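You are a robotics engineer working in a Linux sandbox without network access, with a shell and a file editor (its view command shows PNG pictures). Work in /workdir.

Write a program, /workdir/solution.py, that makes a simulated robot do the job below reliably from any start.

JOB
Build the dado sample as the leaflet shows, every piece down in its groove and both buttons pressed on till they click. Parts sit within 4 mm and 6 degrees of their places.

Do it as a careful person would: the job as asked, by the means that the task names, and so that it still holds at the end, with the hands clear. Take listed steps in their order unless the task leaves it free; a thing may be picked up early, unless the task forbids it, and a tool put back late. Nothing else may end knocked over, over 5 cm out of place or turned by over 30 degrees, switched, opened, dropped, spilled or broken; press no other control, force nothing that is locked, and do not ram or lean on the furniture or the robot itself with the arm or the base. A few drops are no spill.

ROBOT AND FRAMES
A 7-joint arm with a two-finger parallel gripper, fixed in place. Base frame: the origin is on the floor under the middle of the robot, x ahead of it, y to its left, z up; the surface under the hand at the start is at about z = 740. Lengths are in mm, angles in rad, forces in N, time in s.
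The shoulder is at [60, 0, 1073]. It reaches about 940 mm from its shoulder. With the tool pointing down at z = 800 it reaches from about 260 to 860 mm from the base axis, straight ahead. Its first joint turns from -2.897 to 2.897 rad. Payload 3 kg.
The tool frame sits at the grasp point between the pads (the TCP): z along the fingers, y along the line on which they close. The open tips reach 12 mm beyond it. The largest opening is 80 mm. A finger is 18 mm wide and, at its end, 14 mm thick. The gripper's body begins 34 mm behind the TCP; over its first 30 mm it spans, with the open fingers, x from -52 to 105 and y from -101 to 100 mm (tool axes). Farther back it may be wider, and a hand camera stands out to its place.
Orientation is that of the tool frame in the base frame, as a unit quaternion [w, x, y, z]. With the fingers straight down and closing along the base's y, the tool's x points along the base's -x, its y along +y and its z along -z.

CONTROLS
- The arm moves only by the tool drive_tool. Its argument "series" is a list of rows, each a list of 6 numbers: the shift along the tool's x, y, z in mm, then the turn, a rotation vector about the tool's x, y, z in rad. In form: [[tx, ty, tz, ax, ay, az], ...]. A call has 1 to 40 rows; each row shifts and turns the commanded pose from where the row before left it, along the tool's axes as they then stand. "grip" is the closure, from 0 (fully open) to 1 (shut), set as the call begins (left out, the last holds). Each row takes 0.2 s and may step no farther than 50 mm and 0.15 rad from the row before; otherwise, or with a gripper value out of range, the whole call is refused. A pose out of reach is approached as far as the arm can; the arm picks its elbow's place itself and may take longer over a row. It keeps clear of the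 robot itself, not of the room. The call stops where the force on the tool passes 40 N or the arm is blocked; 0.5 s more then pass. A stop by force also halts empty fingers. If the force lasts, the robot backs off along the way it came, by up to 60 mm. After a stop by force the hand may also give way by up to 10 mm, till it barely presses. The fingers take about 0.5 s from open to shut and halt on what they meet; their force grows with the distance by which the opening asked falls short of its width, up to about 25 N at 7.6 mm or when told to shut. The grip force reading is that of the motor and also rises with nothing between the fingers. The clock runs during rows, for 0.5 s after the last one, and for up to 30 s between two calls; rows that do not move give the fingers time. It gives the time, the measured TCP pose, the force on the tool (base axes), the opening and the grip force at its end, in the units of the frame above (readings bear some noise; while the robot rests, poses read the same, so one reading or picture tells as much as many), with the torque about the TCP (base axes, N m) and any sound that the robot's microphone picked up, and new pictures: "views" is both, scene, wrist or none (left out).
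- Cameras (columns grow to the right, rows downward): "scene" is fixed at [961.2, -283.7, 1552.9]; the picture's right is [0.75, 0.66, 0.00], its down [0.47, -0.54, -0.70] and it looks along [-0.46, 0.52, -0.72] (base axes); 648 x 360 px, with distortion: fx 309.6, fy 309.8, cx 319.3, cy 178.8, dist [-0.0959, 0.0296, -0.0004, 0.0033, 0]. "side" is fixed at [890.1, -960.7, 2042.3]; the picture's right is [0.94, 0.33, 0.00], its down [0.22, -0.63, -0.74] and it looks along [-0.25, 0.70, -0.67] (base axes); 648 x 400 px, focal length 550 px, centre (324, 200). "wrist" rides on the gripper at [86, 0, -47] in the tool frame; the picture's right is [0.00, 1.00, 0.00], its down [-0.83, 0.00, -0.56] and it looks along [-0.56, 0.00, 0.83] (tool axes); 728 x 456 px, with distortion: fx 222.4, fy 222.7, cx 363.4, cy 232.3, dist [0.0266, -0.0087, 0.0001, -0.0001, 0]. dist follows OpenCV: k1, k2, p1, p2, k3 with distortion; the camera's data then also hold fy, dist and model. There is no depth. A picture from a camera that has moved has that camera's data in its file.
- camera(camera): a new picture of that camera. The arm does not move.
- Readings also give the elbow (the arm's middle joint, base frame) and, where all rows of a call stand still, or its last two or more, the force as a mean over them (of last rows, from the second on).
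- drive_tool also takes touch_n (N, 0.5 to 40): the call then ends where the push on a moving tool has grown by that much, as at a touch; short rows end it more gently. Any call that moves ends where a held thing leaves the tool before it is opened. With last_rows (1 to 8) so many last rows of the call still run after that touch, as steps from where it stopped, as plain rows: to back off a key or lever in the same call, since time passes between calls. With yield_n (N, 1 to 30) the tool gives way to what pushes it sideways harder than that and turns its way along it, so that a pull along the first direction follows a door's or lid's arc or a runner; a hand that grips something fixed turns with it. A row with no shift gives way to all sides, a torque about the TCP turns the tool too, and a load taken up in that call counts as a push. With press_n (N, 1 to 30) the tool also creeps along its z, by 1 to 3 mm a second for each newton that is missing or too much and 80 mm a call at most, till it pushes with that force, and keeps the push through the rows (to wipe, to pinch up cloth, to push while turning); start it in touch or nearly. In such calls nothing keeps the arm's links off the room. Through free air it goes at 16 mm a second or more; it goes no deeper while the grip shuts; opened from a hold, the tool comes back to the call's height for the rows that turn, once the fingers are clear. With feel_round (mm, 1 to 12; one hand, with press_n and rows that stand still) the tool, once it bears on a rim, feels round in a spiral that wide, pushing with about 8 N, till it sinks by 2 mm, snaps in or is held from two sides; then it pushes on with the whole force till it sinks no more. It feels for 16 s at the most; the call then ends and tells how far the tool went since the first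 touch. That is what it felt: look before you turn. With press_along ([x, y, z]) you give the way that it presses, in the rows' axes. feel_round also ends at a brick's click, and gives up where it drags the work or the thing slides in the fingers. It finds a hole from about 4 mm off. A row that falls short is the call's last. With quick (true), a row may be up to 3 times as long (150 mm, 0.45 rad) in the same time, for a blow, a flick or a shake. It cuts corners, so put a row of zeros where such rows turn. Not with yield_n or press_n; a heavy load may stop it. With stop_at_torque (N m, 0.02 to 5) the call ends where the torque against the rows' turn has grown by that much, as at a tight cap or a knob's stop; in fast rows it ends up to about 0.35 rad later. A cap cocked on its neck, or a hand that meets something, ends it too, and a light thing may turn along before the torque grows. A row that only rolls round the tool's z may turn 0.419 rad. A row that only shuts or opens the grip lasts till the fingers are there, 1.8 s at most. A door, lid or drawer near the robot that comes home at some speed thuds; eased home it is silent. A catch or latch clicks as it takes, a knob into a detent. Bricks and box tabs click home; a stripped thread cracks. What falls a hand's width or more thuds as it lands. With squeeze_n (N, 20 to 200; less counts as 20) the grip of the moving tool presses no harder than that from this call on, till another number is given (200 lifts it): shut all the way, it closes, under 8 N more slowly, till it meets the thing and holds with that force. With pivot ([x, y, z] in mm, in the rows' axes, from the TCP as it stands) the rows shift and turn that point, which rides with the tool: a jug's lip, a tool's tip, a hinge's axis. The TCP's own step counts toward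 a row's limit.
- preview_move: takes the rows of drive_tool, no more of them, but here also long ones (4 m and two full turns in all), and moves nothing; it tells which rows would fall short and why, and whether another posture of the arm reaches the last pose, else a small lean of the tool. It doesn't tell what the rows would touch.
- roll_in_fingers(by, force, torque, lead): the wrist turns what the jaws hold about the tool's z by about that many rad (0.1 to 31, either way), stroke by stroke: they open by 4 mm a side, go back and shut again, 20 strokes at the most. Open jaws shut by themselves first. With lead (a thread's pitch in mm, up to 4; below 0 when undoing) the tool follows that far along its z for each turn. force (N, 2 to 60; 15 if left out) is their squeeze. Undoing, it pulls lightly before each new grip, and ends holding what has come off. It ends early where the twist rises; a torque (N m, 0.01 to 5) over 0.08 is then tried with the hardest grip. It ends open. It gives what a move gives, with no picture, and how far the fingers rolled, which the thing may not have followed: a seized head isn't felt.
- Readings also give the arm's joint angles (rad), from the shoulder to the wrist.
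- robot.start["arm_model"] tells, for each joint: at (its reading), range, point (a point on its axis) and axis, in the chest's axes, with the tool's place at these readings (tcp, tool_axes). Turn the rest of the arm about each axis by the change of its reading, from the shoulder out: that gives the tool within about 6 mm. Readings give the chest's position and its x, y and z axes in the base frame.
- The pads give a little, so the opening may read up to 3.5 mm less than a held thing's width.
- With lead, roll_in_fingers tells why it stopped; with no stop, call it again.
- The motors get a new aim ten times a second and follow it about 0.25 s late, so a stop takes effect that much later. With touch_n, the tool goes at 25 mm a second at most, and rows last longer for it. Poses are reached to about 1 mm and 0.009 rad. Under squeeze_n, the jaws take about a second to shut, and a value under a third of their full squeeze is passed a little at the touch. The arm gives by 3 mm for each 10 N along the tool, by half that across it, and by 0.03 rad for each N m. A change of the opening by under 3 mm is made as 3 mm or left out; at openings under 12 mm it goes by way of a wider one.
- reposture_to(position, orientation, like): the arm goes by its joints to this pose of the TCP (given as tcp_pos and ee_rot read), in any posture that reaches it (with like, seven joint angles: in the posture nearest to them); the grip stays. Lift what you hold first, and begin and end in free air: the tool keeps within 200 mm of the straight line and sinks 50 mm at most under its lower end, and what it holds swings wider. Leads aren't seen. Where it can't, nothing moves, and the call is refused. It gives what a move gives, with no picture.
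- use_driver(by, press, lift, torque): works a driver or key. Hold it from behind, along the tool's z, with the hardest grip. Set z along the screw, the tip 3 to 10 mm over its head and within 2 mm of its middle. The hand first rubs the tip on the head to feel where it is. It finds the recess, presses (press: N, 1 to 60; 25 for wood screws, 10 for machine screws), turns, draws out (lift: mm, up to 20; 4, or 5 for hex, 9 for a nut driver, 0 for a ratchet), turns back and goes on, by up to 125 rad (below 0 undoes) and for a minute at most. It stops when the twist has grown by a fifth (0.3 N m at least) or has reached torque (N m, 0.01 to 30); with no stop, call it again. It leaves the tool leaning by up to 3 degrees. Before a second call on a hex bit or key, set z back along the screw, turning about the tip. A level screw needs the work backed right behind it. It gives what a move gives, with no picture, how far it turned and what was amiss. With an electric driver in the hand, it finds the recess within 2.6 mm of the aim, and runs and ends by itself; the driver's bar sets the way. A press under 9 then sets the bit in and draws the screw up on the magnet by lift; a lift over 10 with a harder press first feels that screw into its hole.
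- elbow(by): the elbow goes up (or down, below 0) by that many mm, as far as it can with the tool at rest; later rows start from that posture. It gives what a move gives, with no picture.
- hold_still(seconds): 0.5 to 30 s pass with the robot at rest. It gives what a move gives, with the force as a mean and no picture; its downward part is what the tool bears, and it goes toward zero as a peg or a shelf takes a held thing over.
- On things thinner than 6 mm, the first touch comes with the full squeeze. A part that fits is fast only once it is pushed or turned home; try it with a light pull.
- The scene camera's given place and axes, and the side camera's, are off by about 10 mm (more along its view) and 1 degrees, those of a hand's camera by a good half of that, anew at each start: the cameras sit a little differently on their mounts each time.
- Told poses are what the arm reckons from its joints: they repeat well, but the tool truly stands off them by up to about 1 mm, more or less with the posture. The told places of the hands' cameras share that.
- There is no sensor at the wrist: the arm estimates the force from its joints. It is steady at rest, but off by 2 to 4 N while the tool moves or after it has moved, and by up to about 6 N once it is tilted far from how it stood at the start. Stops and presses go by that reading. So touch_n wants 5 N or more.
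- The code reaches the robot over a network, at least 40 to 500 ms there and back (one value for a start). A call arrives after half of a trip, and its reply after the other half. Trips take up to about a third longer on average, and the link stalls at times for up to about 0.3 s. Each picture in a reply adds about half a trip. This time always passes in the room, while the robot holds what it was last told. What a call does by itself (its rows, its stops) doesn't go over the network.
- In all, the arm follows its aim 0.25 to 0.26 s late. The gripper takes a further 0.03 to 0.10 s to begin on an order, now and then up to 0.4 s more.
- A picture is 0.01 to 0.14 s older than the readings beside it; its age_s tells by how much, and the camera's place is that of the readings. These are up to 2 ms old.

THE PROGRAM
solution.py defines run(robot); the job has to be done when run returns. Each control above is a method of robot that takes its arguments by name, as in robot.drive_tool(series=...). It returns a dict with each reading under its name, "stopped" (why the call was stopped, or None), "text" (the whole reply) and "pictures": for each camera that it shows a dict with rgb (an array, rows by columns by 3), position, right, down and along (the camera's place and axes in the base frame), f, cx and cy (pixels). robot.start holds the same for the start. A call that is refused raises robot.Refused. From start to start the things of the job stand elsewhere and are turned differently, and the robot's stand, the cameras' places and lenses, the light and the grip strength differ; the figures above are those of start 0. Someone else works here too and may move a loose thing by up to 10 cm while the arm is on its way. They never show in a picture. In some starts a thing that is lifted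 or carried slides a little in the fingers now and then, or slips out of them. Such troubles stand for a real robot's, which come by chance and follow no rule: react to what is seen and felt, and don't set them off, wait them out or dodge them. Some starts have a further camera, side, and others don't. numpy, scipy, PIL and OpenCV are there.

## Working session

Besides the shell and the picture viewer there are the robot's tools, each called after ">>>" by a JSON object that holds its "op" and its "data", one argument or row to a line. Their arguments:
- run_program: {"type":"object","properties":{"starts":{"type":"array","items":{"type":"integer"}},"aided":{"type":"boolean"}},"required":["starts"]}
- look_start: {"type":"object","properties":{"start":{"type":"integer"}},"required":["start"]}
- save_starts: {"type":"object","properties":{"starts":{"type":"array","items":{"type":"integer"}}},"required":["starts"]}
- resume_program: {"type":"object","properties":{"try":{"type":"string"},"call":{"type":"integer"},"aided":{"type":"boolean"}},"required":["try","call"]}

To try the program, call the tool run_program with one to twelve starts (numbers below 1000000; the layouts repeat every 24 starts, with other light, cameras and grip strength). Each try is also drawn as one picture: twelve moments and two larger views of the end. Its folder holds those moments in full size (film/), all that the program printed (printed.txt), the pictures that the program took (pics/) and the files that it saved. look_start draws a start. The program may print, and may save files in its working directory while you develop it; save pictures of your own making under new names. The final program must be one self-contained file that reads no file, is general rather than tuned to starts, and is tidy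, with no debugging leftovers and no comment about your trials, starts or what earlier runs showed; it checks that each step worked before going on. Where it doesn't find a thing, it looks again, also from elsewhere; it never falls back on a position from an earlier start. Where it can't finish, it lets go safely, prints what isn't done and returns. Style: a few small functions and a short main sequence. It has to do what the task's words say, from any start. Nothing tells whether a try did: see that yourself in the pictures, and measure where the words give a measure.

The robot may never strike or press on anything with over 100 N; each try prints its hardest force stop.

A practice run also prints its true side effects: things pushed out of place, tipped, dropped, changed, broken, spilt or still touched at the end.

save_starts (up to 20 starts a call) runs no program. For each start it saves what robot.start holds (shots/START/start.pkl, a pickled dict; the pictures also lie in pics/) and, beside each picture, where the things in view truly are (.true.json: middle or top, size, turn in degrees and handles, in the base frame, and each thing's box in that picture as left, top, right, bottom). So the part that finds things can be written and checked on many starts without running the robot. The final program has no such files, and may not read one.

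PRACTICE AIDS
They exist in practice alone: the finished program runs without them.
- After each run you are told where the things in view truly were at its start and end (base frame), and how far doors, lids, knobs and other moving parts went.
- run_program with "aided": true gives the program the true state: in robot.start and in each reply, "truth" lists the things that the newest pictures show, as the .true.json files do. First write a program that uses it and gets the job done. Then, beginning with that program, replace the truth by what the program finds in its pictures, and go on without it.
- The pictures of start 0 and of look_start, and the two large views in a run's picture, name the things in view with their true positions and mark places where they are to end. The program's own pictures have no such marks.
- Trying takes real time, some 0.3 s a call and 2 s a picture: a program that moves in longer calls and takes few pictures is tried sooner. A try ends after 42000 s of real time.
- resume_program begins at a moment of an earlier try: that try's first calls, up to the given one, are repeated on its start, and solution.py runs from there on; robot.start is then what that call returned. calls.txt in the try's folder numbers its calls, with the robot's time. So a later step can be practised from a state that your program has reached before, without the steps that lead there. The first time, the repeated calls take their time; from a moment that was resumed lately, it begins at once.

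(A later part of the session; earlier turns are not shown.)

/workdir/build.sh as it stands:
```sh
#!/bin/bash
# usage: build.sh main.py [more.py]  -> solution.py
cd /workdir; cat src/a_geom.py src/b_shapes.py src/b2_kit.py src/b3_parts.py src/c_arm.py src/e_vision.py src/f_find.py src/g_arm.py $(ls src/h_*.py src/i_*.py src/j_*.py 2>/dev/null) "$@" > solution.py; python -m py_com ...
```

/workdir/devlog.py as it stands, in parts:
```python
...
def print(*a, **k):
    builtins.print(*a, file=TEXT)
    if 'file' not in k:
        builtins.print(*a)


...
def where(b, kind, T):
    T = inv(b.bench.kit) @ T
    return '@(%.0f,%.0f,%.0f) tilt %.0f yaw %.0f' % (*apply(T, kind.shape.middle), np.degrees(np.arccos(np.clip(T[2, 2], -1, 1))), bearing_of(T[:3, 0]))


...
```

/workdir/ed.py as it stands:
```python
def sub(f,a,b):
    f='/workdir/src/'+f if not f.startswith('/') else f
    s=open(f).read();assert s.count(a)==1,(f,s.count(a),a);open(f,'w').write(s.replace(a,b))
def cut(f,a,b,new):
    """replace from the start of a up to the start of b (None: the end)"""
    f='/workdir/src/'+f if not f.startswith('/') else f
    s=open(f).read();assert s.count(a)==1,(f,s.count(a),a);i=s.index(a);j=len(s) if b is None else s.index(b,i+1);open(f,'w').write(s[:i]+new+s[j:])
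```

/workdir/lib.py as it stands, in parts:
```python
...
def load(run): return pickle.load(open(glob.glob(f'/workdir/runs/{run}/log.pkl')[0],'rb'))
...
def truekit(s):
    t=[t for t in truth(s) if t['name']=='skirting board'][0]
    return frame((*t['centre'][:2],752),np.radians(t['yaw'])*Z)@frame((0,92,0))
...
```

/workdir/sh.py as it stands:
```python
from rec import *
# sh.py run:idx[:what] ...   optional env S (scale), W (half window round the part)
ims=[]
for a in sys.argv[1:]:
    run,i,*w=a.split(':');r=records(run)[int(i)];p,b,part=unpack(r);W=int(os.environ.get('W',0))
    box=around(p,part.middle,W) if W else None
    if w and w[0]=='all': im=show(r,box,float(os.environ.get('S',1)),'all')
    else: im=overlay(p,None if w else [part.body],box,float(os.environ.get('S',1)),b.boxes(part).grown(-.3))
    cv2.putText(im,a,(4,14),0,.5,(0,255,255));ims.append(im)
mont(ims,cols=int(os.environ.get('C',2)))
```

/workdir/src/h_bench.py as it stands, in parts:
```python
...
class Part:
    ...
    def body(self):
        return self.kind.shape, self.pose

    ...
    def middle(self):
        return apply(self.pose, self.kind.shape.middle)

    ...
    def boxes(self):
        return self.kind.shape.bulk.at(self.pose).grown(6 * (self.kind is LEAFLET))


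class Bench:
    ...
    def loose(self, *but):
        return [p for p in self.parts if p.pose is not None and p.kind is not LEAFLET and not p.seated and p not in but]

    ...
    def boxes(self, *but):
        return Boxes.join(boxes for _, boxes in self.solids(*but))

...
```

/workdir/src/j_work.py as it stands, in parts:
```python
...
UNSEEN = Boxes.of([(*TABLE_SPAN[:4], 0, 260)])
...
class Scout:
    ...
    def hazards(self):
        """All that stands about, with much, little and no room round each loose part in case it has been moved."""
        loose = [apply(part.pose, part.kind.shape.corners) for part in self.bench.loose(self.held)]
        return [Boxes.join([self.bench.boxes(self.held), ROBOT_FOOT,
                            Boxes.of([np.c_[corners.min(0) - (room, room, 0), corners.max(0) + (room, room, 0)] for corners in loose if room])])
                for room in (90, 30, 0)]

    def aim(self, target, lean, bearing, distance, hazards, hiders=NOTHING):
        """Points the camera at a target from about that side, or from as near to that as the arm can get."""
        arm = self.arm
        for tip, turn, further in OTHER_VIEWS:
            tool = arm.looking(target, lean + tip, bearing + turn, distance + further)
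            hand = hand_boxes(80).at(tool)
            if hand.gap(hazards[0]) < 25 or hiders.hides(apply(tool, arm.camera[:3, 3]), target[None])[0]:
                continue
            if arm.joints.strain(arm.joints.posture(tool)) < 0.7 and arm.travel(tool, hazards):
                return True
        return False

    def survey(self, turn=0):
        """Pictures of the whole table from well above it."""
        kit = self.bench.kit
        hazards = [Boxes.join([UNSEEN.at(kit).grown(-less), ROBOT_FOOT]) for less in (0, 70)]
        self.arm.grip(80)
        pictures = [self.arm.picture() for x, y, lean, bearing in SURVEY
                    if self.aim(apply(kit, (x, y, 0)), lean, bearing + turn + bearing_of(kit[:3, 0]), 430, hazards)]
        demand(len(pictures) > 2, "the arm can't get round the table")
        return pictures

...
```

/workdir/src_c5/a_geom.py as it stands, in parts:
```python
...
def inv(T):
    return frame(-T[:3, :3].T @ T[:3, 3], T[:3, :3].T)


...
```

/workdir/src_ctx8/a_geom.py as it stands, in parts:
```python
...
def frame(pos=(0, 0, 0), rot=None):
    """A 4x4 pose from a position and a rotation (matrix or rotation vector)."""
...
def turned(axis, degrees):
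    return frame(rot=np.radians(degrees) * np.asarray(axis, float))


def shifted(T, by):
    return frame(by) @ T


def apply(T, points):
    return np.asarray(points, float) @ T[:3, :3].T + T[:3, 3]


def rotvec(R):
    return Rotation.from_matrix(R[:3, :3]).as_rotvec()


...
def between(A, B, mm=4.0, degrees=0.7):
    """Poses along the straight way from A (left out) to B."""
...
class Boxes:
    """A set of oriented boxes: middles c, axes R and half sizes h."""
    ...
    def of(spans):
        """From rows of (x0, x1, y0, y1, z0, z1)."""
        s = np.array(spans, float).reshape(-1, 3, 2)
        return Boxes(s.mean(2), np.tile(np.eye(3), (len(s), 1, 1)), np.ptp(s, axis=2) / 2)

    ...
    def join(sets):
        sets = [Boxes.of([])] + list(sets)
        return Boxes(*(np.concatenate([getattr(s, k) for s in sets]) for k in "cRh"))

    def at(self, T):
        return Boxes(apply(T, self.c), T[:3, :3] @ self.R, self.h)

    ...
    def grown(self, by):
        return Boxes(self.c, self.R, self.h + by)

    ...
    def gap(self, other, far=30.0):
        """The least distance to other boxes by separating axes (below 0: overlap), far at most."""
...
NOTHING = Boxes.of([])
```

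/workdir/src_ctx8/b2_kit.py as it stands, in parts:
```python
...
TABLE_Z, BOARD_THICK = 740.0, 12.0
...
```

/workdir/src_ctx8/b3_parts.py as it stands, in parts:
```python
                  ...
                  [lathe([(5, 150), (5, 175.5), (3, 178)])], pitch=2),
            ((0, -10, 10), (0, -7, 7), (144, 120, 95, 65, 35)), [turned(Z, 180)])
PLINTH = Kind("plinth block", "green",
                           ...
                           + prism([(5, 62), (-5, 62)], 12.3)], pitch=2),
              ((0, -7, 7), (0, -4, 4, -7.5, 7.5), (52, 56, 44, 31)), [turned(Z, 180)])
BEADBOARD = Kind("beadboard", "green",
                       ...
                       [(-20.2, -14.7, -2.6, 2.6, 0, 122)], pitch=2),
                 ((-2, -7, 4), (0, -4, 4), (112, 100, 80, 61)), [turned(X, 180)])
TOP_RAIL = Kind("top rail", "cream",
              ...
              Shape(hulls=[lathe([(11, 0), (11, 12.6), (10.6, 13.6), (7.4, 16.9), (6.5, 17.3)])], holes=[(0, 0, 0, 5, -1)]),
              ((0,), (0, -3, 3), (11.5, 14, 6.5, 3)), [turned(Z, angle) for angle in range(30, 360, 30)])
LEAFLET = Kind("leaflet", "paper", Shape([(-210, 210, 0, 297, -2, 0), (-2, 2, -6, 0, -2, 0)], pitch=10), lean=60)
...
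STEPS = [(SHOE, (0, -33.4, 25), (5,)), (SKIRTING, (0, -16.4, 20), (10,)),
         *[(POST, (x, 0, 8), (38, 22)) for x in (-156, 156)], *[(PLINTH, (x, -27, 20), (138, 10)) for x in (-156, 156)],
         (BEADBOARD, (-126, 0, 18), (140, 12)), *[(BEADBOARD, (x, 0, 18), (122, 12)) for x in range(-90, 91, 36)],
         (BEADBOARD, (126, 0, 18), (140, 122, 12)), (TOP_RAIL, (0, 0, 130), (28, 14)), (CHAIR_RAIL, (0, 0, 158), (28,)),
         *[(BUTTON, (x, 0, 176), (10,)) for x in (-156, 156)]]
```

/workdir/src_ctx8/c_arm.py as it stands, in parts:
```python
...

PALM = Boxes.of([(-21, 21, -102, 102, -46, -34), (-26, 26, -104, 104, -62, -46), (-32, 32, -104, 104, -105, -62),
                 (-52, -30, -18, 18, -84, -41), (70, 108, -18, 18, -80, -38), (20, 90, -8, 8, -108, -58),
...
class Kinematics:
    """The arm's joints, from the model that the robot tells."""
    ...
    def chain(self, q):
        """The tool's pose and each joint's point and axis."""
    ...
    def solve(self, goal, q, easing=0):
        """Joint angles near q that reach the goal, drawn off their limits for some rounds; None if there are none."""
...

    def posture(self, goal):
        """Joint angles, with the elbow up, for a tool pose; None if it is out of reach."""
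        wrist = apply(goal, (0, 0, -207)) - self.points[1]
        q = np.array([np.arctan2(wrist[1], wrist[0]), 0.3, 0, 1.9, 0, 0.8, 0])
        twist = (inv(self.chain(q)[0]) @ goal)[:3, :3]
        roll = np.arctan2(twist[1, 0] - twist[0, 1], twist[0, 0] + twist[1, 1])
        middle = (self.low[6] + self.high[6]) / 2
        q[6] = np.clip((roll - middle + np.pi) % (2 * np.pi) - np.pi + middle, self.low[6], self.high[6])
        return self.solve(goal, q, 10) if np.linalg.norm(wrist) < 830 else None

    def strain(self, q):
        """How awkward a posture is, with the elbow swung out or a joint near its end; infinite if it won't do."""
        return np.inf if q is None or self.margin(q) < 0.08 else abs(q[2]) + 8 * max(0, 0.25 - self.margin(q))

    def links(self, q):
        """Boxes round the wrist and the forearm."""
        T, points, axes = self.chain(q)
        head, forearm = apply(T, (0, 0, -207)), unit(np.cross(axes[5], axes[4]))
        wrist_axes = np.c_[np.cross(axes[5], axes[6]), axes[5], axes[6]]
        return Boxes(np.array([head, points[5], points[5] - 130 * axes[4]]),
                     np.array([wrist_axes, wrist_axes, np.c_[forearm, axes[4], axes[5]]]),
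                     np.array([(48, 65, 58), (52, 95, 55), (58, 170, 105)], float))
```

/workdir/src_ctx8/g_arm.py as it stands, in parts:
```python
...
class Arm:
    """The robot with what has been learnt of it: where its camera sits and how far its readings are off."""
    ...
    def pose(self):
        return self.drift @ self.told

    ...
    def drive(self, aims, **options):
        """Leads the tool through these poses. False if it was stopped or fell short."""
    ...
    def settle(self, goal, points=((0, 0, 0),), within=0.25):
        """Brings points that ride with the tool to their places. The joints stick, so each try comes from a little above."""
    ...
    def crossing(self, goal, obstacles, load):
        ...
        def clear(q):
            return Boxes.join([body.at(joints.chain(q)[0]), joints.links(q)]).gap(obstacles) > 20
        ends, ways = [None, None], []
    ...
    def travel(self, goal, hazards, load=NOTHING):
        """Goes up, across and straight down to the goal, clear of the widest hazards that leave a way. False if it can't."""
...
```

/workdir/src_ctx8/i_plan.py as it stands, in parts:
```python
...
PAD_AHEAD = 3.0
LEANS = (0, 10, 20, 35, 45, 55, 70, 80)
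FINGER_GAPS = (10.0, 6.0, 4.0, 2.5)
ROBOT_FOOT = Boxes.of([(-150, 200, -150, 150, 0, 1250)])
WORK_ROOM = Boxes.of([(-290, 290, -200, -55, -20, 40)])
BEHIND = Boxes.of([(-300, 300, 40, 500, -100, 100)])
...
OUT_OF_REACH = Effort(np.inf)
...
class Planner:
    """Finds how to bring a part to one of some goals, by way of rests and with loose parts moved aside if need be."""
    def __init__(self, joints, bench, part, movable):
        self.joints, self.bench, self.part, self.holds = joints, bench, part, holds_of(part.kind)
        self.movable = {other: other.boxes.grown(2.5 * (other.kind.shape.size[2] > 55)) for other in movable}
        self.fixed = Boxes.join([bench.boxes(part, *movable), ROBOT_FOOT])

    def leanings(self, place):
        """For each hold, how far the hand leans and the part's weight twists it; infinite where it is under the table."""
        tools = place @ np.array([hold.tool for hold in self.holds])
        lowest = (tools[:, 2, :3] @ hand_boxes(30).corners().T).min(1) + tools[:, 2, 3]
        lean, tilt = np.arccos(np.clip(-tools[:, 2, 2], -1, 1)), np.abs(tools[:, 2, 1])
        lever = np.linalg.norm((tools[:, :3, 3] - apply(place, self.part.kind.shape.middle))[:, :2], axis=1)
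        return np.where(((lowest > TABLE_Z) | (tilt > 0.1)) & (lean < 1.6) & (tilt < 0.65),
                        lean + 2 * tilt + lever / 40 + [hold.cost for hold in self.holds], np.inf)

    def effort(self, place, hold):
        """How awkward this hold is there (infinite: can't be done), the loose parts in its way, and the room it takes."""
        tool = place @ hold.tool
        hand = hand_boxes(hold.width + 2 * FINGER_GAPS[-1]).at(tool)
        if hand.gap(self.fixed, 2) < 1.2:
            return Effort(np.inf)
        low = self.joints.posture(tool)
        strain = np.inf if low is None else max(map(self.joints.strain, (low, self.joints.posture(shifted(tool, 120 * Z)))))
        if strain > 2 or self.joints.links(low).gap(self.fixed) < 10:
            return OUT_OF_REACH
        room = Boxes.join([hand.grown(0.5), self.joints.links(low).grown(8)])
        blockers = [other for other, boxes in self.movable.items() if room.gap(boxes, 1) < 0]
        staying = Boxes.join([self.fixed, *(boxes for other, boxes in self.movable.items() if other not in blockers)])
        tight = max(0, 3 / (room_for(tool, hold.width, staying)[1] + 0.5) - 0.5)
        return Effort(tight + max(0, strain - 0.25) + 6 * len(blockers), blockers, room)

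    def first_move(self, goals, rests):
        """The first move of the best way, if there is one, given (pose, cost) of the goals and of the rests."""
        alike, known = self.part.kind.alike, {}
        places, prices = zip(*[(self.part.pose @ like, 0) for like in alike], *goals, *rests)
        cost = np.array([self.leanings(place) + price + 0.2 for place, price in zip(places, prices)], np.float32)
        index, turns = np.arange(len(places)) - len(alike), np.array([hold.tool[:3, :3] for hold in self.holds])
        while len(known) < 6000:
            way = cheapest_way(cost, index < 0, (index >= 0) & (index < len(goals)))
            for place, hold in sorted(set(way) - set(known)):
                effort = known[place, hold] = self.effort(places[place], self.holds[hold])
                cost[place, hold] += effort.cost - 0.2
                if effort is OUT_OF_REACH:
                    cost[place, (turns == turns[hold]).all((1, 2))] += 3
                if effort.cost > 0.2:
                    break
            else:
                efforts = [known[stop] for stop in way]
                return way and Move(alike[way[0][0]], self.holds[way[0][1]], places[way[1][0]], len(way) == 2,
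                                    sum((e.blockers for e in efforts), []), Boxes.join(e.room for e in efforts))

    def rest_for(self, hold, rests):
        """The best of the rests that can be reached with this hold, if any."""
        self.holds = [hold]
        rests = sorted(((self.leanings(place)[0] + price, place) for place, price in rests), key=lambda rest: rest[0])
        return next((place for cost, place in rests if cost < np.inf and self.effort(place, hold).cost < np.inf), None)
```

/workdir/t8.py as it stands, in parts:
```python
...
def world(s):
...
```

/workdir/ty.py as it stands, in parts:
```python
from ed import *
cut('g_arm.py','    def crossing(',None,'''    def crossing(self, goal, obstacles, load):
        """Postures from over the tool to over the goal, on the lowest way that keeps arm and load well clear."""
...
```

```bash
cd /workdir; export OMP_NUM_THREADS=1; cat > t46.py <<'E'
from t8 import *
from collections import Counter
def why(pl,place,limit=400):
    """feasible holds at a place"""
    c=pl.leanings(place);idx=np.flatnonzero(np.isfinite(c));out=Counter();ok=[]
    for k in idx[np.argsort(c[idx])][:limit]:
        h=pl.holds[k];e=pl.effort(place,h);T=place@h.tool
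        lean=round(np.degrees(np.arccos(np.clip(-T[2,2],-1,1)))*np.sign(T[2,0]+1e-3))
        if e is OUT_OF_REACH: out['reach']+=1
        elif e.cost==np.inf: out['hit']+=1
        else: ok.append(k);out['w%.0f l%d%s'%(h.width,lean,'B'*len(e.blockers))]+=1
    return ok,dict(out)
def stage(s,upto):
    P,K,b=world(s);J=Kinematics(survey(s)[0])
    for kind,g,m in STEPS[:upto]:
        c=[p for p in b.loose() if p.kind is kind];p=min(c,key=lambda p:np.linalg.norm(p.middle-apply(K,g)));p.pose,p.seated=K@frame(g),True
    return K,b,J
if __name__=='__main__':
  for s,upto,name in [(6,15,'chair'),(20,15,'chair'),(9,0,'plinth'),(17,0,'button'),(13,16,'button'),(11,0,'button')]:
    K,b,J=stage(s,upto)
    print('==',s,'shoulder',apply(inv(K),J.points[1]).round())
    for p in b.loose():
        if not p.kind.name.startswith(name): continue
        pl=Planner(J,b,p,b.loose(p));T=inv(K)@p.pose
        print(apply(inv(K),p.middle).round(),'up',T[:3,2].round(1),'x',T[:3,0].round(2),'r',np.linalg.norm(p.middle[:2]).round())
        for like in p.kind.alike[::1 if len(p.kind.alike)<3 else 3]: print('   at',why(pl,p.pose@like)[1])
        if name=='chair': print('   goal',why(pl,K@frame(STEPS[15][1]))[1])
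E
python t46.py
```

```text
== 6 shoulder [-108. -626.  322.]
[ -85. -279.    7.] up [-0.  -0.3  1. ] x [-0.99  0.1   0.02] r 396.0
   at {'reach': 38, 'hit': 2}
   goal {'w46 l0': 8, 'w46 l10': 8, 'w46 l-10': 8, 'w46 l20': 8, 'w46 l-20': 2, 'w46 l35': 6}
== 20 shoulder [  42. -628.  322.]
[  37. -253.    9.] up [-0.  0.  1.] x [-1.    0.04 -0.  ] r 419.0
   at {'reach': 38, 'hit': 2}
   goal {'w46 l0': 8, 'w46 l10': 8, 'w46 l-10': 8, 'w46 l20': 8, 'w46 l-20': 2, 'w46 l35': 6}
== 9 shoulder [-193. -677.  322.]
[152. 110.   4.] up [-0.  1. -0.] x [-0.  0.  1.] r 882.0
   at {'reach': 91, 'hit': 19}
   at {'reach': 91, 'hit': 19}
[-482.  -83.    4.] up [-1.  -0.2 -0. ] x [ 0. -0. -1.] r 718.0
   at {'w16 l0B': 16, 'w16 l-10B': 10, 'w16 l10B': 10, 'w16 l20': 8, 'w16 l-20': 7, 'w16 l20B': 8, 'hit': 9, 'w16 l10': 6, 'w16 l-10': 6, 'w16 l35': 8, 'w16 l35BB': 1, 'w16 l35B': 5, 'w16 l45': 8, 'w16 l-20B': 1, 'reach': 1, 'w16 l45BBBB': 1, 'w16 l45BBB': 1, 'w16 l55': 4}
   at {'w16 l0B': 16, 'w16 l-10B': 10, 'w16 l10B': 10, 'w16 l20': 8, 'w16 l-20': 7, 'w16 l20B': 8, 'hit': 9, 'w16 l10': 6, 'w16 l-10': 6, 'w16 l35': 8, 'w16 l35BB': 1, 'w16 l35B': 5, 'w16 l45': 8, 'w16 l-20B': 1, 'reach': 1, 'w16 l45BBBB': 1, 'w16 l45BBB': 1, 'w16 l55': 4}
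== 17 shoulder [-151. -708.  322.]
[127.  96.  -2.] up [ 0. -0. -1.] x [ 0.  1. -0.] r 909.0
   at {'reach': 36, 'hit': 24}
   at {'reach': 42, 'hit': 18}
   at {'reach': 36, 'hit': 24}
   at {'reach': 42, 'hit': 18}
[-331.   62.    9.] up [-0.  0.  1.] x [ 0.  1. -0.] r 850.0
   at {'hit': 186}
   at {'w22 l0': 6, 'hit': 172, 'w22 l-10BB': 3, 'reach': 2, 'w22 l-20BBBB': 2, 'w22 l-20BBBBB': 1}
   at {'hit': 186}
   at {'hit': 172, 'w22 l0': 6, 'w22 l-10BB': 3, 'reach': 2, 'w22 l-20BBBB': 2, 'w22 l-20BBBBB': 1}
== 13 shoulder [-158. -627.  322.]
[ 469. -139.   -2.] up [ 0. -0. -1.] x [0.71 0.71 0.  ] r 855.0
   at {'w22 l0': 12, 'w22 l-10': 6, 'w22 l10': 6, 'reach': 24, 'hit': 6, 'w22 l20': 3, 'w22 l35': 3}
   at {'w22 l0': 12, 'reach': 24, 'w22 l-10': 6, 'w22 l10': 6, 'w22 l-20': 3, 'w22 l20': 3, 'w22 l35': 3, 'hit': 3}
   at {'w22 l0': 12, 'reach': 24, 'w22 l-10': 6, 'w22 l10': 6, 'hit': 6, 'w22 l20': 3, 'w22 l35': 3}
   at {'w22 l0': 12, 'w22 l-10': 6, 'w22 l10': 6, 'reach': 24, 'w22 l-20': 3, 'w22 l20': 3, 'w22 l35': 3, 'hit': 3}
[-332.  -33.    9.] up [-0.  0.  1.] x [0.71 0.71 0.  ] r 650.0
   at {'w22 l0': 8, 'hit': 167, 'w22 l10': 4, 'w22 l-10': 4, 'w22 l20': 2, 'w22 l35': 1}
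   at {'hit': 186}
   at {'w22 l0': 8, 'hit': 167, 'w22 l10': 4, 'w22 l-10': 4, 'w22 l20': 2, 'w22 l35': 1}
   at {'hit': 186}
== 11 shoulder [-158. -626.  323.]
[-283. -296.   -2.] up [-0.  0. -1.] x [0.71 0.71 0.  ] r 382.0
   at {'w22 l0': 7, 'reach': 24, 'w22 l0B': 2, 'w22 l-10B': 6, 'w22 l10B': 6, 'w22 l-20B': 3, 'w22 l20B': 3, 'hit': 6, 'w22 l35BB': 3}
   at {'w22 l0B': 6, 'reach': 42, 'hit': 9, 'w22 l45B': 3}
   at {'w22 l0': 7, 'reach': 24, 'w22 l-10B': 6, 'w22 l10B': 6, 'w22 l0B': 2, 'w22 l-20B': 3, 'w22 l20B': 3, 'hit': 6, 'w22 l35BB': 3}
   at {'w22 l0B': 6, 'reach': 42, 'hit': 9, 'w22 l45B': 3}
[308.  92.  -2.] up [ 0. -0.  1.] x [0.71 0.71 0.  ] r 915.0
   at {'hit': 43, 'reach': 17}
   at {'hit': 42, 'reach': 17, 'w22 l20BB': 1}
   at {'hit': 43, 'reach': 17}
   at {'hit': 42, 'reach': 17, 'w22 l20BB': 1}
```

```bash
cd /workdir; export OMP_NUM_THREADS=1; cat > t47.py <<'E'
from t8 import *
for s in (0,24,48,1,25,4,28):
    st=pickle.load(open(f'shots/{s}/start.pkl','rb'));J=Kinematics(st);print(s,J.points[1].round(),apply(inv(truekit(s)),J.points[1]).round(),end=';')
print();print(J.low,J.high)
for lean in (0,10,20,35,45):
    r=700
    while True:
        T=frame((60+r,0,755))@turned(Y,-lean)@frame(rot=np.c_[X,-Y,-Z]);q=J.posture(T)
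        if not np.isfinite(J.strain(q)): break
        last=q;r+=2
    print(lean,r,last.round(2),np.linalg.norm(J.chain(last)[1][5]-J.points[1]).round(),np.linalg.norm(J.chain(last)[1][4]-J.points[1]).round())
for s in range(24):
    P,K,b=world(s);J=Kinematics(survey(s)[0])
    print(s,[(p.kind.name[:3],round(np.linalg.norm((p.middle-J.points[1])[:2]))) for p in b.loose() if np.linalg.norm((p.middle-J.points[1])[:2])>790],end=' ')
E
python t47.py; grep -h -o -E " q [-0-9.]+ [-0-9.]+ [-0-9.]+ 0\.[0-9]+" runs/02*/calls.log | awk '{print $5}' | sort -n | head -3
```

```text
0 [  60.   -0. 1073.] [-107. -628.  321.];24 [  60.    0. 1073.] [-107. -628.  321.];48 [  60.    0. 1073.] [-107. -628.  321.];1 [  60.    0. 1073.] [ -57. -627.  321.];25 [  60.   -0. 1073.] [ -57. -627.  321.];4 [  60.    0. 1073.] [-158. -728.  321.];28 [  60.    0. 1073.] [-158. -728.  321.];
[-2.86 -1.73 -2.86  0.1  -2.86 -0.58 -3.65] [2.86 1.73 2.86 3.04 2.86 3.12 2.08]
0 800 [ 0.    1.42  0.    0.56 -0.    1.16 -3.14] 719.0 719.0
10 832 [ 0.    1.45  0.    0.54 -0.    0.97 -3.14] 719.0 719.0
20 858 [ 0.    1.49  0.    0.55 -0.    0.76 -3.14] 719.0 719.0
35 884 [ 0.    1.55  0.    0.55 -0.    0.43 -3.14] 719.0 719.0
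45 700 [ 0.    1.55  0.    0.55 -0.    0.43 -3.14] 719.0 719.0
0 [('pli', 803)] 1 [('but', 793)] 2 [('pos', 822)] 3 [] 4 [('bea', 824)] 5 [('bea', 799), ('pos', 841)] 6 [] 7 [] 8 [('bea', 833), ('bea', 880), ('pos', 900)] 9 [('bea', 800), ('pli', 859)] 10 [] 11 [('pos', 904), ('but', 856)] 12 [('bea', 810), ('pos', 842)] 13 [('pos', 845), ('pli', 885), ('but', 795)] 14 [('pos', 806), ('pli', 792)] 15 [('pos', 837), ('pli', 896), ('pli', 792)] 16 [('pos', 874)] 17 [('bea', 804), ('pos', 863), ('but', 851), ('but', 792)] 18 [] 19 [('pli', 802), ('but', 806)] 20 [] 21 [] 22 [('bea', 809), ('pos', 816), ('pli', 832)] 23 [('pos', 831)] 0.42
0.43
0.44
```

```bash
cd /workdir; export OMP_NUM_THREADS=1; python - <<'E'
from ed import *
sub('b3_parts.py','((0, -10, 10), (0, -7, 7), (144, 120, 95, 65, 35))','((0, -10, 10, -17, 17), (0, -7, 7, -14, 14), (144, 120, 95, 65, 40, 26))')
sub('b3_parts.py','((0, -7, 7), (0, -4, 4, -7.5, 7.5), (52, 56, 44, 31))','((0, -7, 7, -15, 15), (0, -4, 4, -7.5, 7.5), (52, 56, 44, 31, 18, 7))')
sub('b3_parts.py','((-2, -7, 4), (0, -4, 4), (112, 100, 80, 61))','((-2, -7, 4, -16, 11), (0, -4, 4, -7.5, 7.5), (112, 100, 80, 61, 119))')
sub('b3_parts.py','((0,), (0, -3, 3), (11.5, 14, 6.5, 3))','((0,), (0, -3, 3, -6, 6), (11.5, 14, 6.5, 3, 16.5, 0, -3))')
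sub('i_plan.py','LEANS = (0, 10, 20, 35, 45, 55, 70, 80)','LEANS = (0, 10, 20, 27, 35, 45, 55, 63, 70, 80)')
sub('i_plan.py','''        self.fixed = Boxes.join([bench.boxes(part, *movable), ROBOT_FOOT])
''','''        self.fixed = bench.boxes(part, *movable)
        self.tools = np.array([hold.tool for hold in self.holds])
''')
sub('i_plan.py','''infinite where it is under the table."""
        tools = place @ np.array([hold.tool for hold in self.holds])
''','''infinite under the table or out of reach."""
        tools = place @ self.tools
''')
sub('i_plan.py','''        return np.where(((lowest > TABLE_Z) | (tilt > 0.1)) & (lean < 1.6) & (tilt < 0.65),''','''        return np.where(((lowest > TABLE_Z) | (tilt > 0.1)) & (lean < 1.6) & (tilt < 0.65) & self.joints.within_reach(tools),''')
sub('i_plan.py','''        index, turns = np.arange(len(places)) - len(alike), np.array([hold.tool[:3, :3] for hold in self.holds])''','''        index, turns = np.arange(len(places)) - len(alike), self.tools[:, :3, :3]''')
sub('i_plan.py','''        self.holds = [hold]
''','''        self.holds, self.tools = [hold], hold.tool[None]
''')
sub('c_arm.py','''    def posture(self, goal):''','''    def within_reach(self, tools):
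        """Whether the stretched arm, 717 mm from shoulder to wrist, would get to these tool poses."""
        head = tools[..., :3, 3] - HEAD * tools[..., :3, 2] - self.points[1]
        along = (head * tools[..., :3, 2]).sum(-1)
        return np.hypot(np.sqrt((head ** 2).sum(-1) - along ** 2) - WRIST_OFFSET, along) < 717

    def posture(self, goal):''')
sub('c_arm.py','wrist = apply(goal, (0, 0, -207)) - self.points[1]','wrist = apply(goal, -HEAD * Z) - self.points[1]')
sub('c_arm.py','if np.linalg.norm(wrist) < 830 else None','if self.within_reach(goal) else None')
sub('c_arm.py','apply(T, (0, 0, -207)), unit','apply(T, -HEAD * Z), unit')
sub('c_arm.py','PALM = Boxes','HEAD, WRIST_OFFSET = 207.0, 88.0  # the sixth joint lies this far behind and beside the TCP\nPALM = Boxes')
sub('i_plan.py','ROBOT_FOOT = Boxes.of([(-150, 200, -150, 150, 0, 1250)])\n','')
sub('g_arm.py','''            return Boxes.join([body.at(joints.chain(q)[0]), joints.links(q)]).gap(obstacles) > 20''','''            hand = body.at(joints.chain(q)[0])
            return min(hand.gap(ROBOT_FOOT), Boxes.join([hand, joints.links(q)]).gap(obstacles)) > 20''')
sub('c_arm.py','PALM = Boxes','ROBOT_FOOT = Boxes.of([(-150, 190, -130, 130, 0, 1220)])\nPALM = Boxes')
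sub('j_work.py','''[Boxes.join([self.bench.boxes(self.held), ROBOT_FOOT,
''','''[Boxes.join([self.bench.boxes(self.held),
''')
sub('j_work.py','[Boxes.join([UNSEEN.at(kit).grown(-less), ROBOT_FOOT]) for less in (0, 70)]','[UNSEEN.at(kit).grown(-less) for less in (0, 70)]')
sub('j_work.py','if hand.gap(hazards[0]) < 25 or','if min(hand.gap(hazards[0]), hand.gap(ROBOT_FOOT)) < 25 or')
sub('i_plan.py','if hand.gap(self.fixed, 2) < 1.2:','if hand.gap(self.fixed, 2) < 1.2 or hand.gap(ROBOT_FOOT) < 25:')
E
time python t46.py | cut -c1-220 | head -32
```

```text
== 6 shoulder [-108. -626.  322.]
[ -85. -279.    7.] up [-0.  -0.3  1. ] x [-0.99  0.1   0.02] r 396.0
   at {'reach': 25, 'hit': 4, 'w46 l24': 3, 'w46 l26': 3, 'w46 l29': 3, 'w46 l32': 3, 'w46 l36': 3, 'w46 l-26': 1, 'w46 l39': 3}
   goal {'w46 l0': 8, 'w46 l10': 8, 'w46 l-10': 8, 'w46 l20': 8, 'w46 l27': 8, 'w46 l-20': 2, 'w46 l35': 6}
== 20 shoulder [  42. -628.  322.]
[  37. -253.    9.] up [-0.  0.  1.] x [-1.    0.04 -0.  ] r 419.0
   at {'w46 l0': 8, 'w46 l10': 8, 'w46 l-10': 8, 'hit': 4, 'w46 l20': 6, 'w46 l27': 6, 'reach': 1, 'w46 l-20': 1, 'w46 l35': 6}
   goal {'w46 l0': 8, 'w46 l10': 8, 'w46 l-10': 8, 'w46 l20': 8, 'w46 l27': 8, 'w46 l-20': 2, 'w46 l35': 6}
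== 9 shoulder [-193. -677.  322.]
[152. 110.   4.] up [-0.  1. -0.] x [-0.  0.  1.] r 882.0
   at {'hit': 59, 'reach': 9, 'w16 l27': 2, 'w16 l20': 2}
   at {'hit': 59, 'reach': 9, 'w16 l27': 2, 'w16 l20': 2}
[-482.  -83.    4.] up [-1.  -0.2 -0. ] x [ 0. -0. -1.] r 718.0
   at {'w16 l0B': 36, 'w16 l10B': 27, 'w16 l-10B': 27, 'w16 l20': 12, 'w16 l-20': 9, 'w16 l20B': 24, 'hit': 49, 'w16 l-10': 9, 'w16 l10': 9, 'w16 l27': 12, 'reach': 27, 'w16 l27B': 24, 'w16 l35': 15, 'w16 l35BB': 5, 'w16
   at {'w16 l0B': 36, 'w16 l-10B': 27, 'w16 l10B': 27, 'w16 l20': 12, 'w16 l-20': 9, 'w16 l20B': 24, 'hit': 49, 'w16 l10': 9, 'w16 l-10': 9, 'w16 l27': 12, 'reach': 27, 'w16 l27B': 24, 'w16 l35': 15, 'w16 l35BB': 5, 'w16
== 17 shoulder [-151. -708.  322.]
[127.  96.  -2.] up [ 0. -0. -1.] x [ 0.  1. -0.] r 909.0
   at {}
   at {'hit': 80, 'w22 l20': 3}
   at {}
   at {'hit': 80, 'w22 l20': 3}
[-331.   62.    9.] up [-0.  0.  1.] x [ 0.  1. -0.] r 850.0
   at {'hit': 295}
   at {'w22 l0': 13, 'hit': 240, 'w22 l-10BB': 8, 'w22 l-20BBBB': 7, 'w22 l0B': 2, 'w22 l27BBBBB': 10, 'w22 l-27BBBBB': 2, 'w22 l-10B': 2, 'w22 l-20BBBBB': 3, 'w22 l20BBBBB': 2}
   at {'hit': 295}
   at {'hit': 240, 'w22 l0': 13, 'w22 l-10BB': 8, 'w22 l0B': 2, 'w22 l-20BBBB': 7, 'w22 l27BBBBB': 10, 'w22 l-27BBBBB': 2, 'w22 l-20BBBBB': 3, 'w22 l-10B': 2, 'w22 l20BBBBB': 2}
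== 13 shoulder [-158. -627.  322.]
[ 469. -139.   -2.] up [ 0. -0. -1.] x [0.71 0.71 0.  ] r 855.0
   at {'w22 l0': 40, 'w22 l-10': 20, 'w22 l10': 20, 'w22 l20': 15, 'hit': 30, 'w22 l27': 15, 'w22 l35': 15}
   at {'w22 l0': 24, 'w22 l-10': 20, 'w22 l10': 20, 'w22 l-20': 15, 'w22 l20': 15, 'w22 l27': 15, 'hit': 30, 'w22 l35': 15, 'reach': 5}
   at {'w22 l0': 40, 'w22 l10': 20, 'w22 l-10': 20, 'hit': 30, 'w22 l20': 15, 'w22 l27': 15, 'w22 l35': 15}
   at {'w22 l0': 24, 'w22 l10': 20, 'w22 l-10': 20, 'w22 l20': 15, 'w22 l-20': 15, 'w22 l27': 15, 'hit': 30, 'w22 l35': 15, 'reach': 5}
real	0m18.221s
user	0m18.056s
sys	0m0.114s
```

```bash
cd /workdir; export OMP_NUM_THREADS=1; python - <<'E'
from ed import *
sub('c_arm.py','(-150, 190, -130, 130, 0, 1220)','(-150, 200, -150, 150, 0, 1250)')
E
grep -E "plint|Trying" runs/025_start15/log.txt | tail -34 | head -16 | cut -c6-150; n=$(grep -E "hover plint" runs/025_start15/log.txt | tail -1 | sed -E 's/.*#([0-9]+).*/\1/'); W=60 S=3 C=4 python sh.py 025_start15:$((n-3)) 025_start15:$((n-2)) 025_start15:$((n-1)) 025_start15:$n
```

```text
 593    peck plint 10 (0.0, 0.5, 0) [-0.2 0.6 12.8|-5 -1 2] -> [-0.9 0.5 9.6|-5 -1 2] 9.7 True
 594 #47 held plint 0.52 [0.1 -0.0 -0.1|-0 0 0] 0.65/0.52 0.55/0.42 [2.6 0.0 -1.0|0 -60 -0] base 0.32 [0.3 0.5 0.0|-0 0 -1] [-0.6 -1.5 0.4|2 -0 1
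 607    peck plint 10 (0.0, -0.5, 0) [0.0 -0.4 13.1|-5 0 3] -> [-0.1 -1.1 0.3|-4 -2 2] 0.3 True
 610 #48 after plint None 0.58 [0.4 0.2 0.3|-2 -1 1] 0.58 0.22 0.13 0.33 base 0.29 [0.2 0.5 -0.0|-0 0 2]
 628 #51 locate plint 3.5 @(450,10,21) tilt 0 yaw 42 moved 1.2
 628    plan plint lean -35/-35 gap 3.2/9.6 at [-9.  0. 58.] w16 VIA @(-4,-148,31) tilt 0 yaw 90 BLOCKED by bead,bead,bead
g again: the beadboard doesn't come up
 679 #57 locate plint 3.5 @(450,10,21) tilt 0 yaw 41 moved 0.1
 679    plan plint lean -35/-35 gap 3.2/9.6 at [-9.  0. 58.] w16 VIA @(-4,-148,31) tilt 0 yaw 90 BLOCKED by bead,bead
 717    plan plint lean -35/-35 gap 3.2/9.6 at [-9.  0. 58.] w16 VIA @(4,-148,31) tilt 0 yaw 90
 729 #60 hover plint 0.56 0.34 [-0.2 -0.2 0.0|-0 -0 6]
 734    down plint [-10.6 2.8 -9.4|-10 -13 7] None 35.6
g again: the fingers don't get round the plinth block
 760 #65 locate plint 3.6 @(450,10,21) tilt 0 yaw 41 moved 0.3
 760    plan plint lean -35/-35 gap 3.2/9.6 at [-9.  0. 58.] w16 VIA @(4,-148,31) tilt 0 yaw 90
 770 #66 hover plint 0.60 0.34 [0.1 0.0 -0.1|0 -0 0]
```

View /workdir/v/z.png

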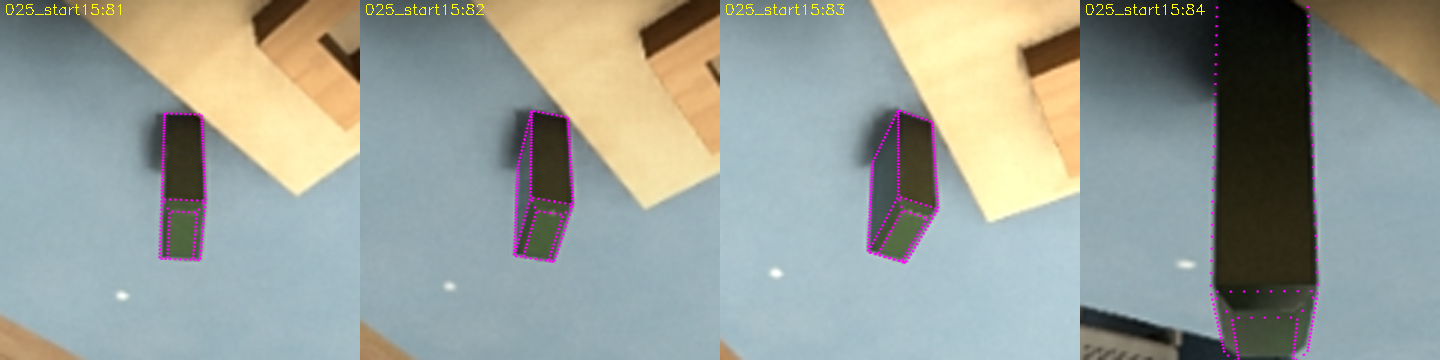

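```bash
cd /workdir; awk '$2>717 && $2<740' runs/025_start15/calls.log | cut -c1-200; grep -E "^[0-9]+ +73[0-9]" runs/025_start15/calls.txt | cut -c1-300 | head; grep -h -E " q [-0-9.]+ [-0-9.]+ [-0-9.]+ 0\.[0-6]" runs/02[45]*/calls.log | awk '{for(i=1;i<=NF;i++) if($i=="q") print $3,$(i+2),$(i+4),$(i+6)}' | sort -k3 -n | uniq | head -12
```

```text
442 717.4 drive 3 [  0.1   0.1 -45. ] {} q 1.58 0.48 0.04 1.87 -0.02 0.80 0.85 at [25.9, 637.7, 898.4] F [1.5, -0.2, 0.1] w 60.5 
443 722.6 drive 5 [  0.1   0.1 -85.1] {} q 1.57 0.35 0.06 1.82 -0.02 0.97 0.85 at [25.9, 636.6, 983.6] F [2.0, -1.4, 0.7] w 60.5 
444 724.7 repos 1 [0 0 0] {} q 0.92 0.68 -0.01 1.38 -0.11 0.79 0.62 at [552.2, 611.9, 985.1] F [1.8, -1.3, 1.1] w 60.5 
445 726.7 repos 1 [0 0 0] {} q 0.23 1.01 -0.06 0.94 -0.18 0.61 0.39 at [931.7, 163.2, 983.9] F [1.7, -0.9, 1.8] w 60.5 
446 728.7 drive 7 [ 80.5   0.3 114.6] {} q 0.24 1.26 -0.10 0.85 -0.19 0.46 0.45 at [930.8, 164.4, 843.7] F [1.6, -1.7, 0.6] w 60.5 
448 730.4 drive 1 [ 0. -0.  0.] {'grip': 0.55} q 0.24 1.26 -0.10 0.84 -0.19 0.46 0.45 at [930.7, 164.4, 842.8] F [1.8, -2.7, 0.1] w 35.6 
449 731.8 drive 3 [ 5.8 -0.5  9. ] {'touch_n': 10} q 0.24 1.29 -0.09 0.81 -0.18 0.45 0.43 at [931.5, 164.0, 832.4] F [1.4, -2.3, 0.6] w 35.6 
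450 734.5 drive 10 [19.5 -0.2 27.1] {'touch_n': 6} q 0.23 1.39 -0.09 0.69 -0.17 0.46 0.43 at [934.5, 166.4, 812.9] F [1.1, -0.8, 0.8] w 35.6 
451 735.3 drive 1 [-0.  0.  0.] {'grip': 0.5549999999999999} q 0.23 1.39 -0.09 0.69 -0.17 0.46 0.43 at [934.5, 166.4, 812.9] F [1.0, -0.8, 0.8] w 35.6 
452 736.8 drive 4 [-35.1   0.6 -48.7] {} q 0.24 1.23 -0.08 0.86 -0.18 0.47 0.42 at [932.0, 164.3, 859.5] F [0.5, -1.5, -0.1] w 35.6 
453 738.5 drive 5 [-45.7   0.2 -65.7] {} q 0.24 1.07 -0.07 0.94 -0.17 0.55 0.39 at [931.9, 164.6, 938.7] F [0.8, -1.1, 0.3] w 35.6 
448 730.4 s drive_tool
449 731.8 s drive_tool
450 734.5 s drive_tool
451 735.3 s drive_tool
452 736.8 s drive_tool
453 738.5 s drive_tool
drive 1.13 0.42 1.60
drive 1.13 0.43 1.58
drive 1.18 0.44 1.66
drive 0.99 0.45 1.89
drive 1.21 0.45 1.48
drive 1.17 0.46 1.56
repos 1.17 0.46 1.56
repos 1.20 0.46 1.48
drive 1.17 0.47 1.56
drive 1.47 0.47 1.06
repos 1.17 0.47 1.56
drive 1.01 0.48 1.65
```

```bash
cd /workdir; cat > tprobe.py <<'E'


def run(robot):
    arm = Arm(robot); J = arm.joints; out = []
    def pose(r, z, lean, cam):
        return frame((60 + r, 0, z)) @ turned(Y, -lean) @ frame(rot=np.c_[X, -Y, -Z]) @ turned(Z, 180 * cam)
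    def preview(Ts):
        P = [arm.pose] + Ts
        rows = [[*(inv(a) @ b)[:3, 3].tolist(), *rotvec(inv(a) @ b).tolist()] for a, b in zip(P, P[1:])]
        return robot.preview_move(series=rows)
    arm.travel(pose(700, 1000, 20, 1), [NOTHING])
    texts = set()
    for z in (755, 800):
        for lean in (0, 10, 20, 27, 35, 45, 55):
            lo, hi = 740, 930
            while hi - lo > 2:
                r = (lo + hi) / 2
                a = preview([pose(r, 960, lean, 1), pose(r, z + 40, lean, 1), pose(r, z, lean, 1)])
                if 'would fall short' in a:
                    hi = r; text = a['text']
                else:
                    lo = r
            T = pose(lo, z, lean, 1); q = J.solve(T, np.array([0, 1.2, 0, 1, 0, .5, 0.]))
            print(z, lean, round(lo), None if q is None else (np.round(q[[1, 3, 5]], 2), round(np.linalg.norm(J.chain(q)[1][5] - J.points[1]))))
            texts.add(text)
    for t in list(texts)[:3]: print(t[:600])
E
./build.sh tprobe.py
```

```text
(no output)
```

>>> {"op": "run_program", "data": {
  "starts": [15]
}}

```text
start 15: the program ran to its end; ended at 25 s after 102 calls; force stops 0; side effects: none; picture: runs/026_start15/film.png
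truly, at the start (base frame, mm): beadboard middle [286.0, 520.0, 813.0], turned -45.0 degrees; beadboard middle [329.0, 562.0, 813.0], turned -45.0 degrees; beadboard middle [371.0, 604.0, 813.0], turned -45.0 degrees; beadboard middle [414.0, 647.0, 813.0], turned -45.0 degrees; fluted post middle [213.0, 701.0, 829.0], turned -108.0 degrees; plinth block middle [497.0, 660.0, 783.0], turned 170.0 degrees; beadboard middle [661.0, 145.0, 813.0], turned -45.0 degrees; beadboard middle [704.0, 187.0, 813.0], turned -45.0 degrees; beadboard middle [746.0, 230.0, 813.0], turned -45.0 degrees; beadboard middle [788.0, 272.0, 813.0], turned -45.0 degrees; fluted post middle [891.0, 100.0, 829.0], turned 33.0 degrees; plinth block middle [941.0, 163.0, 771.0], turned -4.0 degrees; skirting board middle [550.0, 409.0, 776.0], turned -45.0 degrees; shoe moulding middle [519.0, 377.0, 761.0], turned -45.0 degrees; grooved top rail middle [485.0, 344.0, 766.0], turned -45.0 degrees; chair rail middle [443.0, 302.0, 761.0], turned -45.0 degrees
truly, at the end (base frame, mm): beadboard middle [286.0, 520.0, 813.0], turned -45.0 degrees; beadboard middle [329.0, 562.0, 813.0], turned -45.0 degrees; beadboard middle [371.0, 604.0, 813.0], turned -45.0 degrees; beadboard middle [414.0, 647.0, 813.0], turned -45.0 degrees; fluted post middle [213.0, 701.0, 829.0], turned -108.0 degrees; plinth block middle [497.0, 660.0, 783.0], turned 170.0 degrees; beadboard middle [661.0, 145.0, 813.0], turned -45.0 degrees; beadboard middle [704.0, 187.0, 813.0], turned -45.0 degrees; beadboard middle [746.0, 230.0, 813.0], turned -45.0 degrees; beadboard middle [788.0, 272.0, 813.0], turned -45.0 degrees; fluted post middle [891.0, 100.0, 829.0], turned 33.0 degrees; plinth block middle [941.0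, 163.0, 771.0], turned -4.0 degrees; skirting board middle [550.0, 409.0, 776.0], turned -45.0 degrees; shoe moulding middle [519.0, 377.0, 761.0], turned -45.0 degrees; grooved top rail middle [485.0, 344.0, 766.0], turned -45.0 degrees; chair rail middle [443.0, 302.0, 761.0], turned -45.0 degrees
755 0 801 None
755 10 832 None
755 20 859 None
755 27 872 None
755 35 884 None
755 45 891 None
755 55 888 None
800 0 802 (array([1.32, 0.63, 1.19]), 717)
800 10 839 None
800 20 866 None
800 27 882 None
800 35 896 None
800 45 905 None
800 55 905 None
would fall short: row 3 (row 3: the arm is stretched; short by 10.0 mm and 0.0 rad; no clear posture reaches the last pose from here; it does with the tool turned by [0.0, -0.524, 0.0] rad about the base axes)
would fall short: row 3 (row 3: the arm is stretched; short by 9.0 mm and 0.0 rad; no clear posture reaches the last pose from here)
would fall short: row 3 (row 3: the arm is stretched; short by 11.0 mm and 0.0 rad; no clear posture reaches the last pose from here; it does with the tool turned by [0.0, -0.524, 0.0] rad about the base axes)
```

```bash
cd /workdir; cat > tprobe.py <<'E'


def run(robot):
    arm = Arm(robot); J = arm.joints
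    np.set_printoptions(suppress=True, precision=2)
    T = J.chain(np.array([0.24 + 0.45, 1.29, -0.09, 0.81, -0.18, 0.45, 0.43]))[0]
    arm.travel(shifted(T, 12 * Z), [Boxes.of([(250, 1500, -900, 900, 0, 900)]), NOTHING])
    arm.settle(T, within=0.6)
    tool = shifted(arm.pose, -33 * Z)
    print(J.posture(tool), np.linalg.norm(J.chain(J.posture(tool))[1][5] - J.points[1]))
    for k in range(3):
        arm.drive([*between(arm.pose, tool), tool], **({'touch_n': 6} if k < 2 else {}))
        print(arm.reply['t'], arm.pose[:3, 3] - tool[:3, 3], arm.reply['joint angles'], arm.reply['text'][:330 if k == 0 else 150])
E
./build.sh tprobe.py
```

```text
(no output)
```

>>> {"op": "run_program", "data": {
  "starts": [15]
}}

```text
start 15: the program ran to its end; ended at 15 s after 8 calls; force stops 0; side effects: none; picture: runs/027_start15/film.png
truly, at the start (base frame, mm): beadboard middle [286.0, 520.0, 813.0], turned -45.0 degrees; beadboard middle [329.0, 562.0, 813.0], turned -45.0 degrees; beadboard middle [371.0, 604.0, 813.0], turned -45.0 degrees; beadboard middle [414.0, 647.0, 813.0], turned -45.0 degrees; fluted post middle [213.0, 701.0, 829.0], turned -108.0 degrees; plinth block middle [497.0, 660.0, 783.0], turned 170.0 degrees; beadboard middle [661.0, 145.0, 813.0], turned -45.0 degrees; beadboard middle [704.0, 187.0, 813.0], turned -45.0 degrees; beadboard middle [746.0, 230.0, 813.0], turned -45.0 degrees; beadboard middle [788.0, 272.0, 813.0], turned -45.0 degrees; fluted post middle [891.0, 100.0, 829.0], turned 33.0 degrees; plinth block middle [941.0, 163.0, 771.0], turned -4.0 degrees; skirting board middle [550.0, 409.0, 776.0], turned -45.0 degrees; shoe moulding middle [519.0, 377.0, 761.0], turned -45.0 degrees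; grooved top rail middle [485.0, 344.0, 766.0], turned -45.0 degrees; chair rail middle [443.0, 302.0, 761.0], turned -45.0 degrees
truly, at the end (base frame, mm): beadboard middle [286.0, 520.0, 813.0], turned -45.0 degrees; beadboard middle [329.0, 562.0, 813.0], turned -45.0 degrees; beadboard middle [371.0, 604.0, 813.0], turned -45.0 degrees; beadboard middle [414.0, 647.0, 813.0], turned -45.0 degrees; fluted post middle [213.0, 701.0, 829.0], turned -108.0 degrees; plinth block middle [497.0, 660.0, 783.0], turned 170.0 degrees; beadboard middle [661.0, 145.0, 813.0], turned -45.0 degrees; beadboard middle [704.0, 187.0, 813.0], turned -45.0 degrees; beadboard middle [746.0, 230.0, 813.0], turned -45.0 degrees; beadboard middle [788.0, 272.0, 813.0], turned -45.0 degrees; fluted post middle [891.0, 100.0, 829.0], turned 33.0 degrees; plinth block middle [941.0, 163.0, 771.0], turned -4.0 degrees; skirting board middle [550.0, 409.0, 776.0], turned -45.0 degrees; shoe moulding middle [519.0, 377.0, 761.0], turned -45.0 degrees; grooved top rail middle [485.0, 344.0, 766.0], turned -45.0 degrees; chair rail middle [443.0, 302.0, 761.0], turned -45.0 degrees
[ 0.68  1.4  -0.09  0.69 -0.19  0.46  0.44] 714.7463501096453
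13.1 [0.4 0.  0.6] [0.688, 1.401, -0.098, 0.689, -0.168, 0.459, 0.429] t: 13.1
tcp_pos: [772.9, 530.4, 804.9]
ee_rot: [0.299, -0.189, 0.934, 0.062]
ft_force: [0.2, -1.1, 0.9]
moment: [0.1, 0.02, -0.04]
gripper_width: 79.9
gripper_force: 0.1
joint angles: [0.688, 1.401, -0.098, 0.689, -0.168, 0.459, 0.429]
elbow: [315.9, 200.0, 1045.0]
joints allow a turn about the tool's z of: [1.745, -4.189]
chest
14.2 [0.3 0.1 0.7] [0.688, 1.401, -0.098, 0.689, -0.168, 0.459, 0.429] t: 14.2
tcp_pos: [772.8, 530.5, 805.0]
ee_rot: [0.299, -0.189, 0.934, 0.062]
ft_force: [0.3, -1.1, 1.0]
moment: [0.09, 0.03, -0.05]
gripper_width: 79.
15.3 [ 0.4  0.  -0.6] [0.688, 1.407, -0.098, 0.684, -0.168, 0.461, 0.429] t: 15.3
tcp_pos: [772.9, 530.4, 803.7]
ee_rot: [0.299, -0.189, 0.934, 0.062]
ft_force: [1.1, -0.6, 0.6]
moment: [0.01, 0.06, 0.01]
gripper_width: 79.9
```

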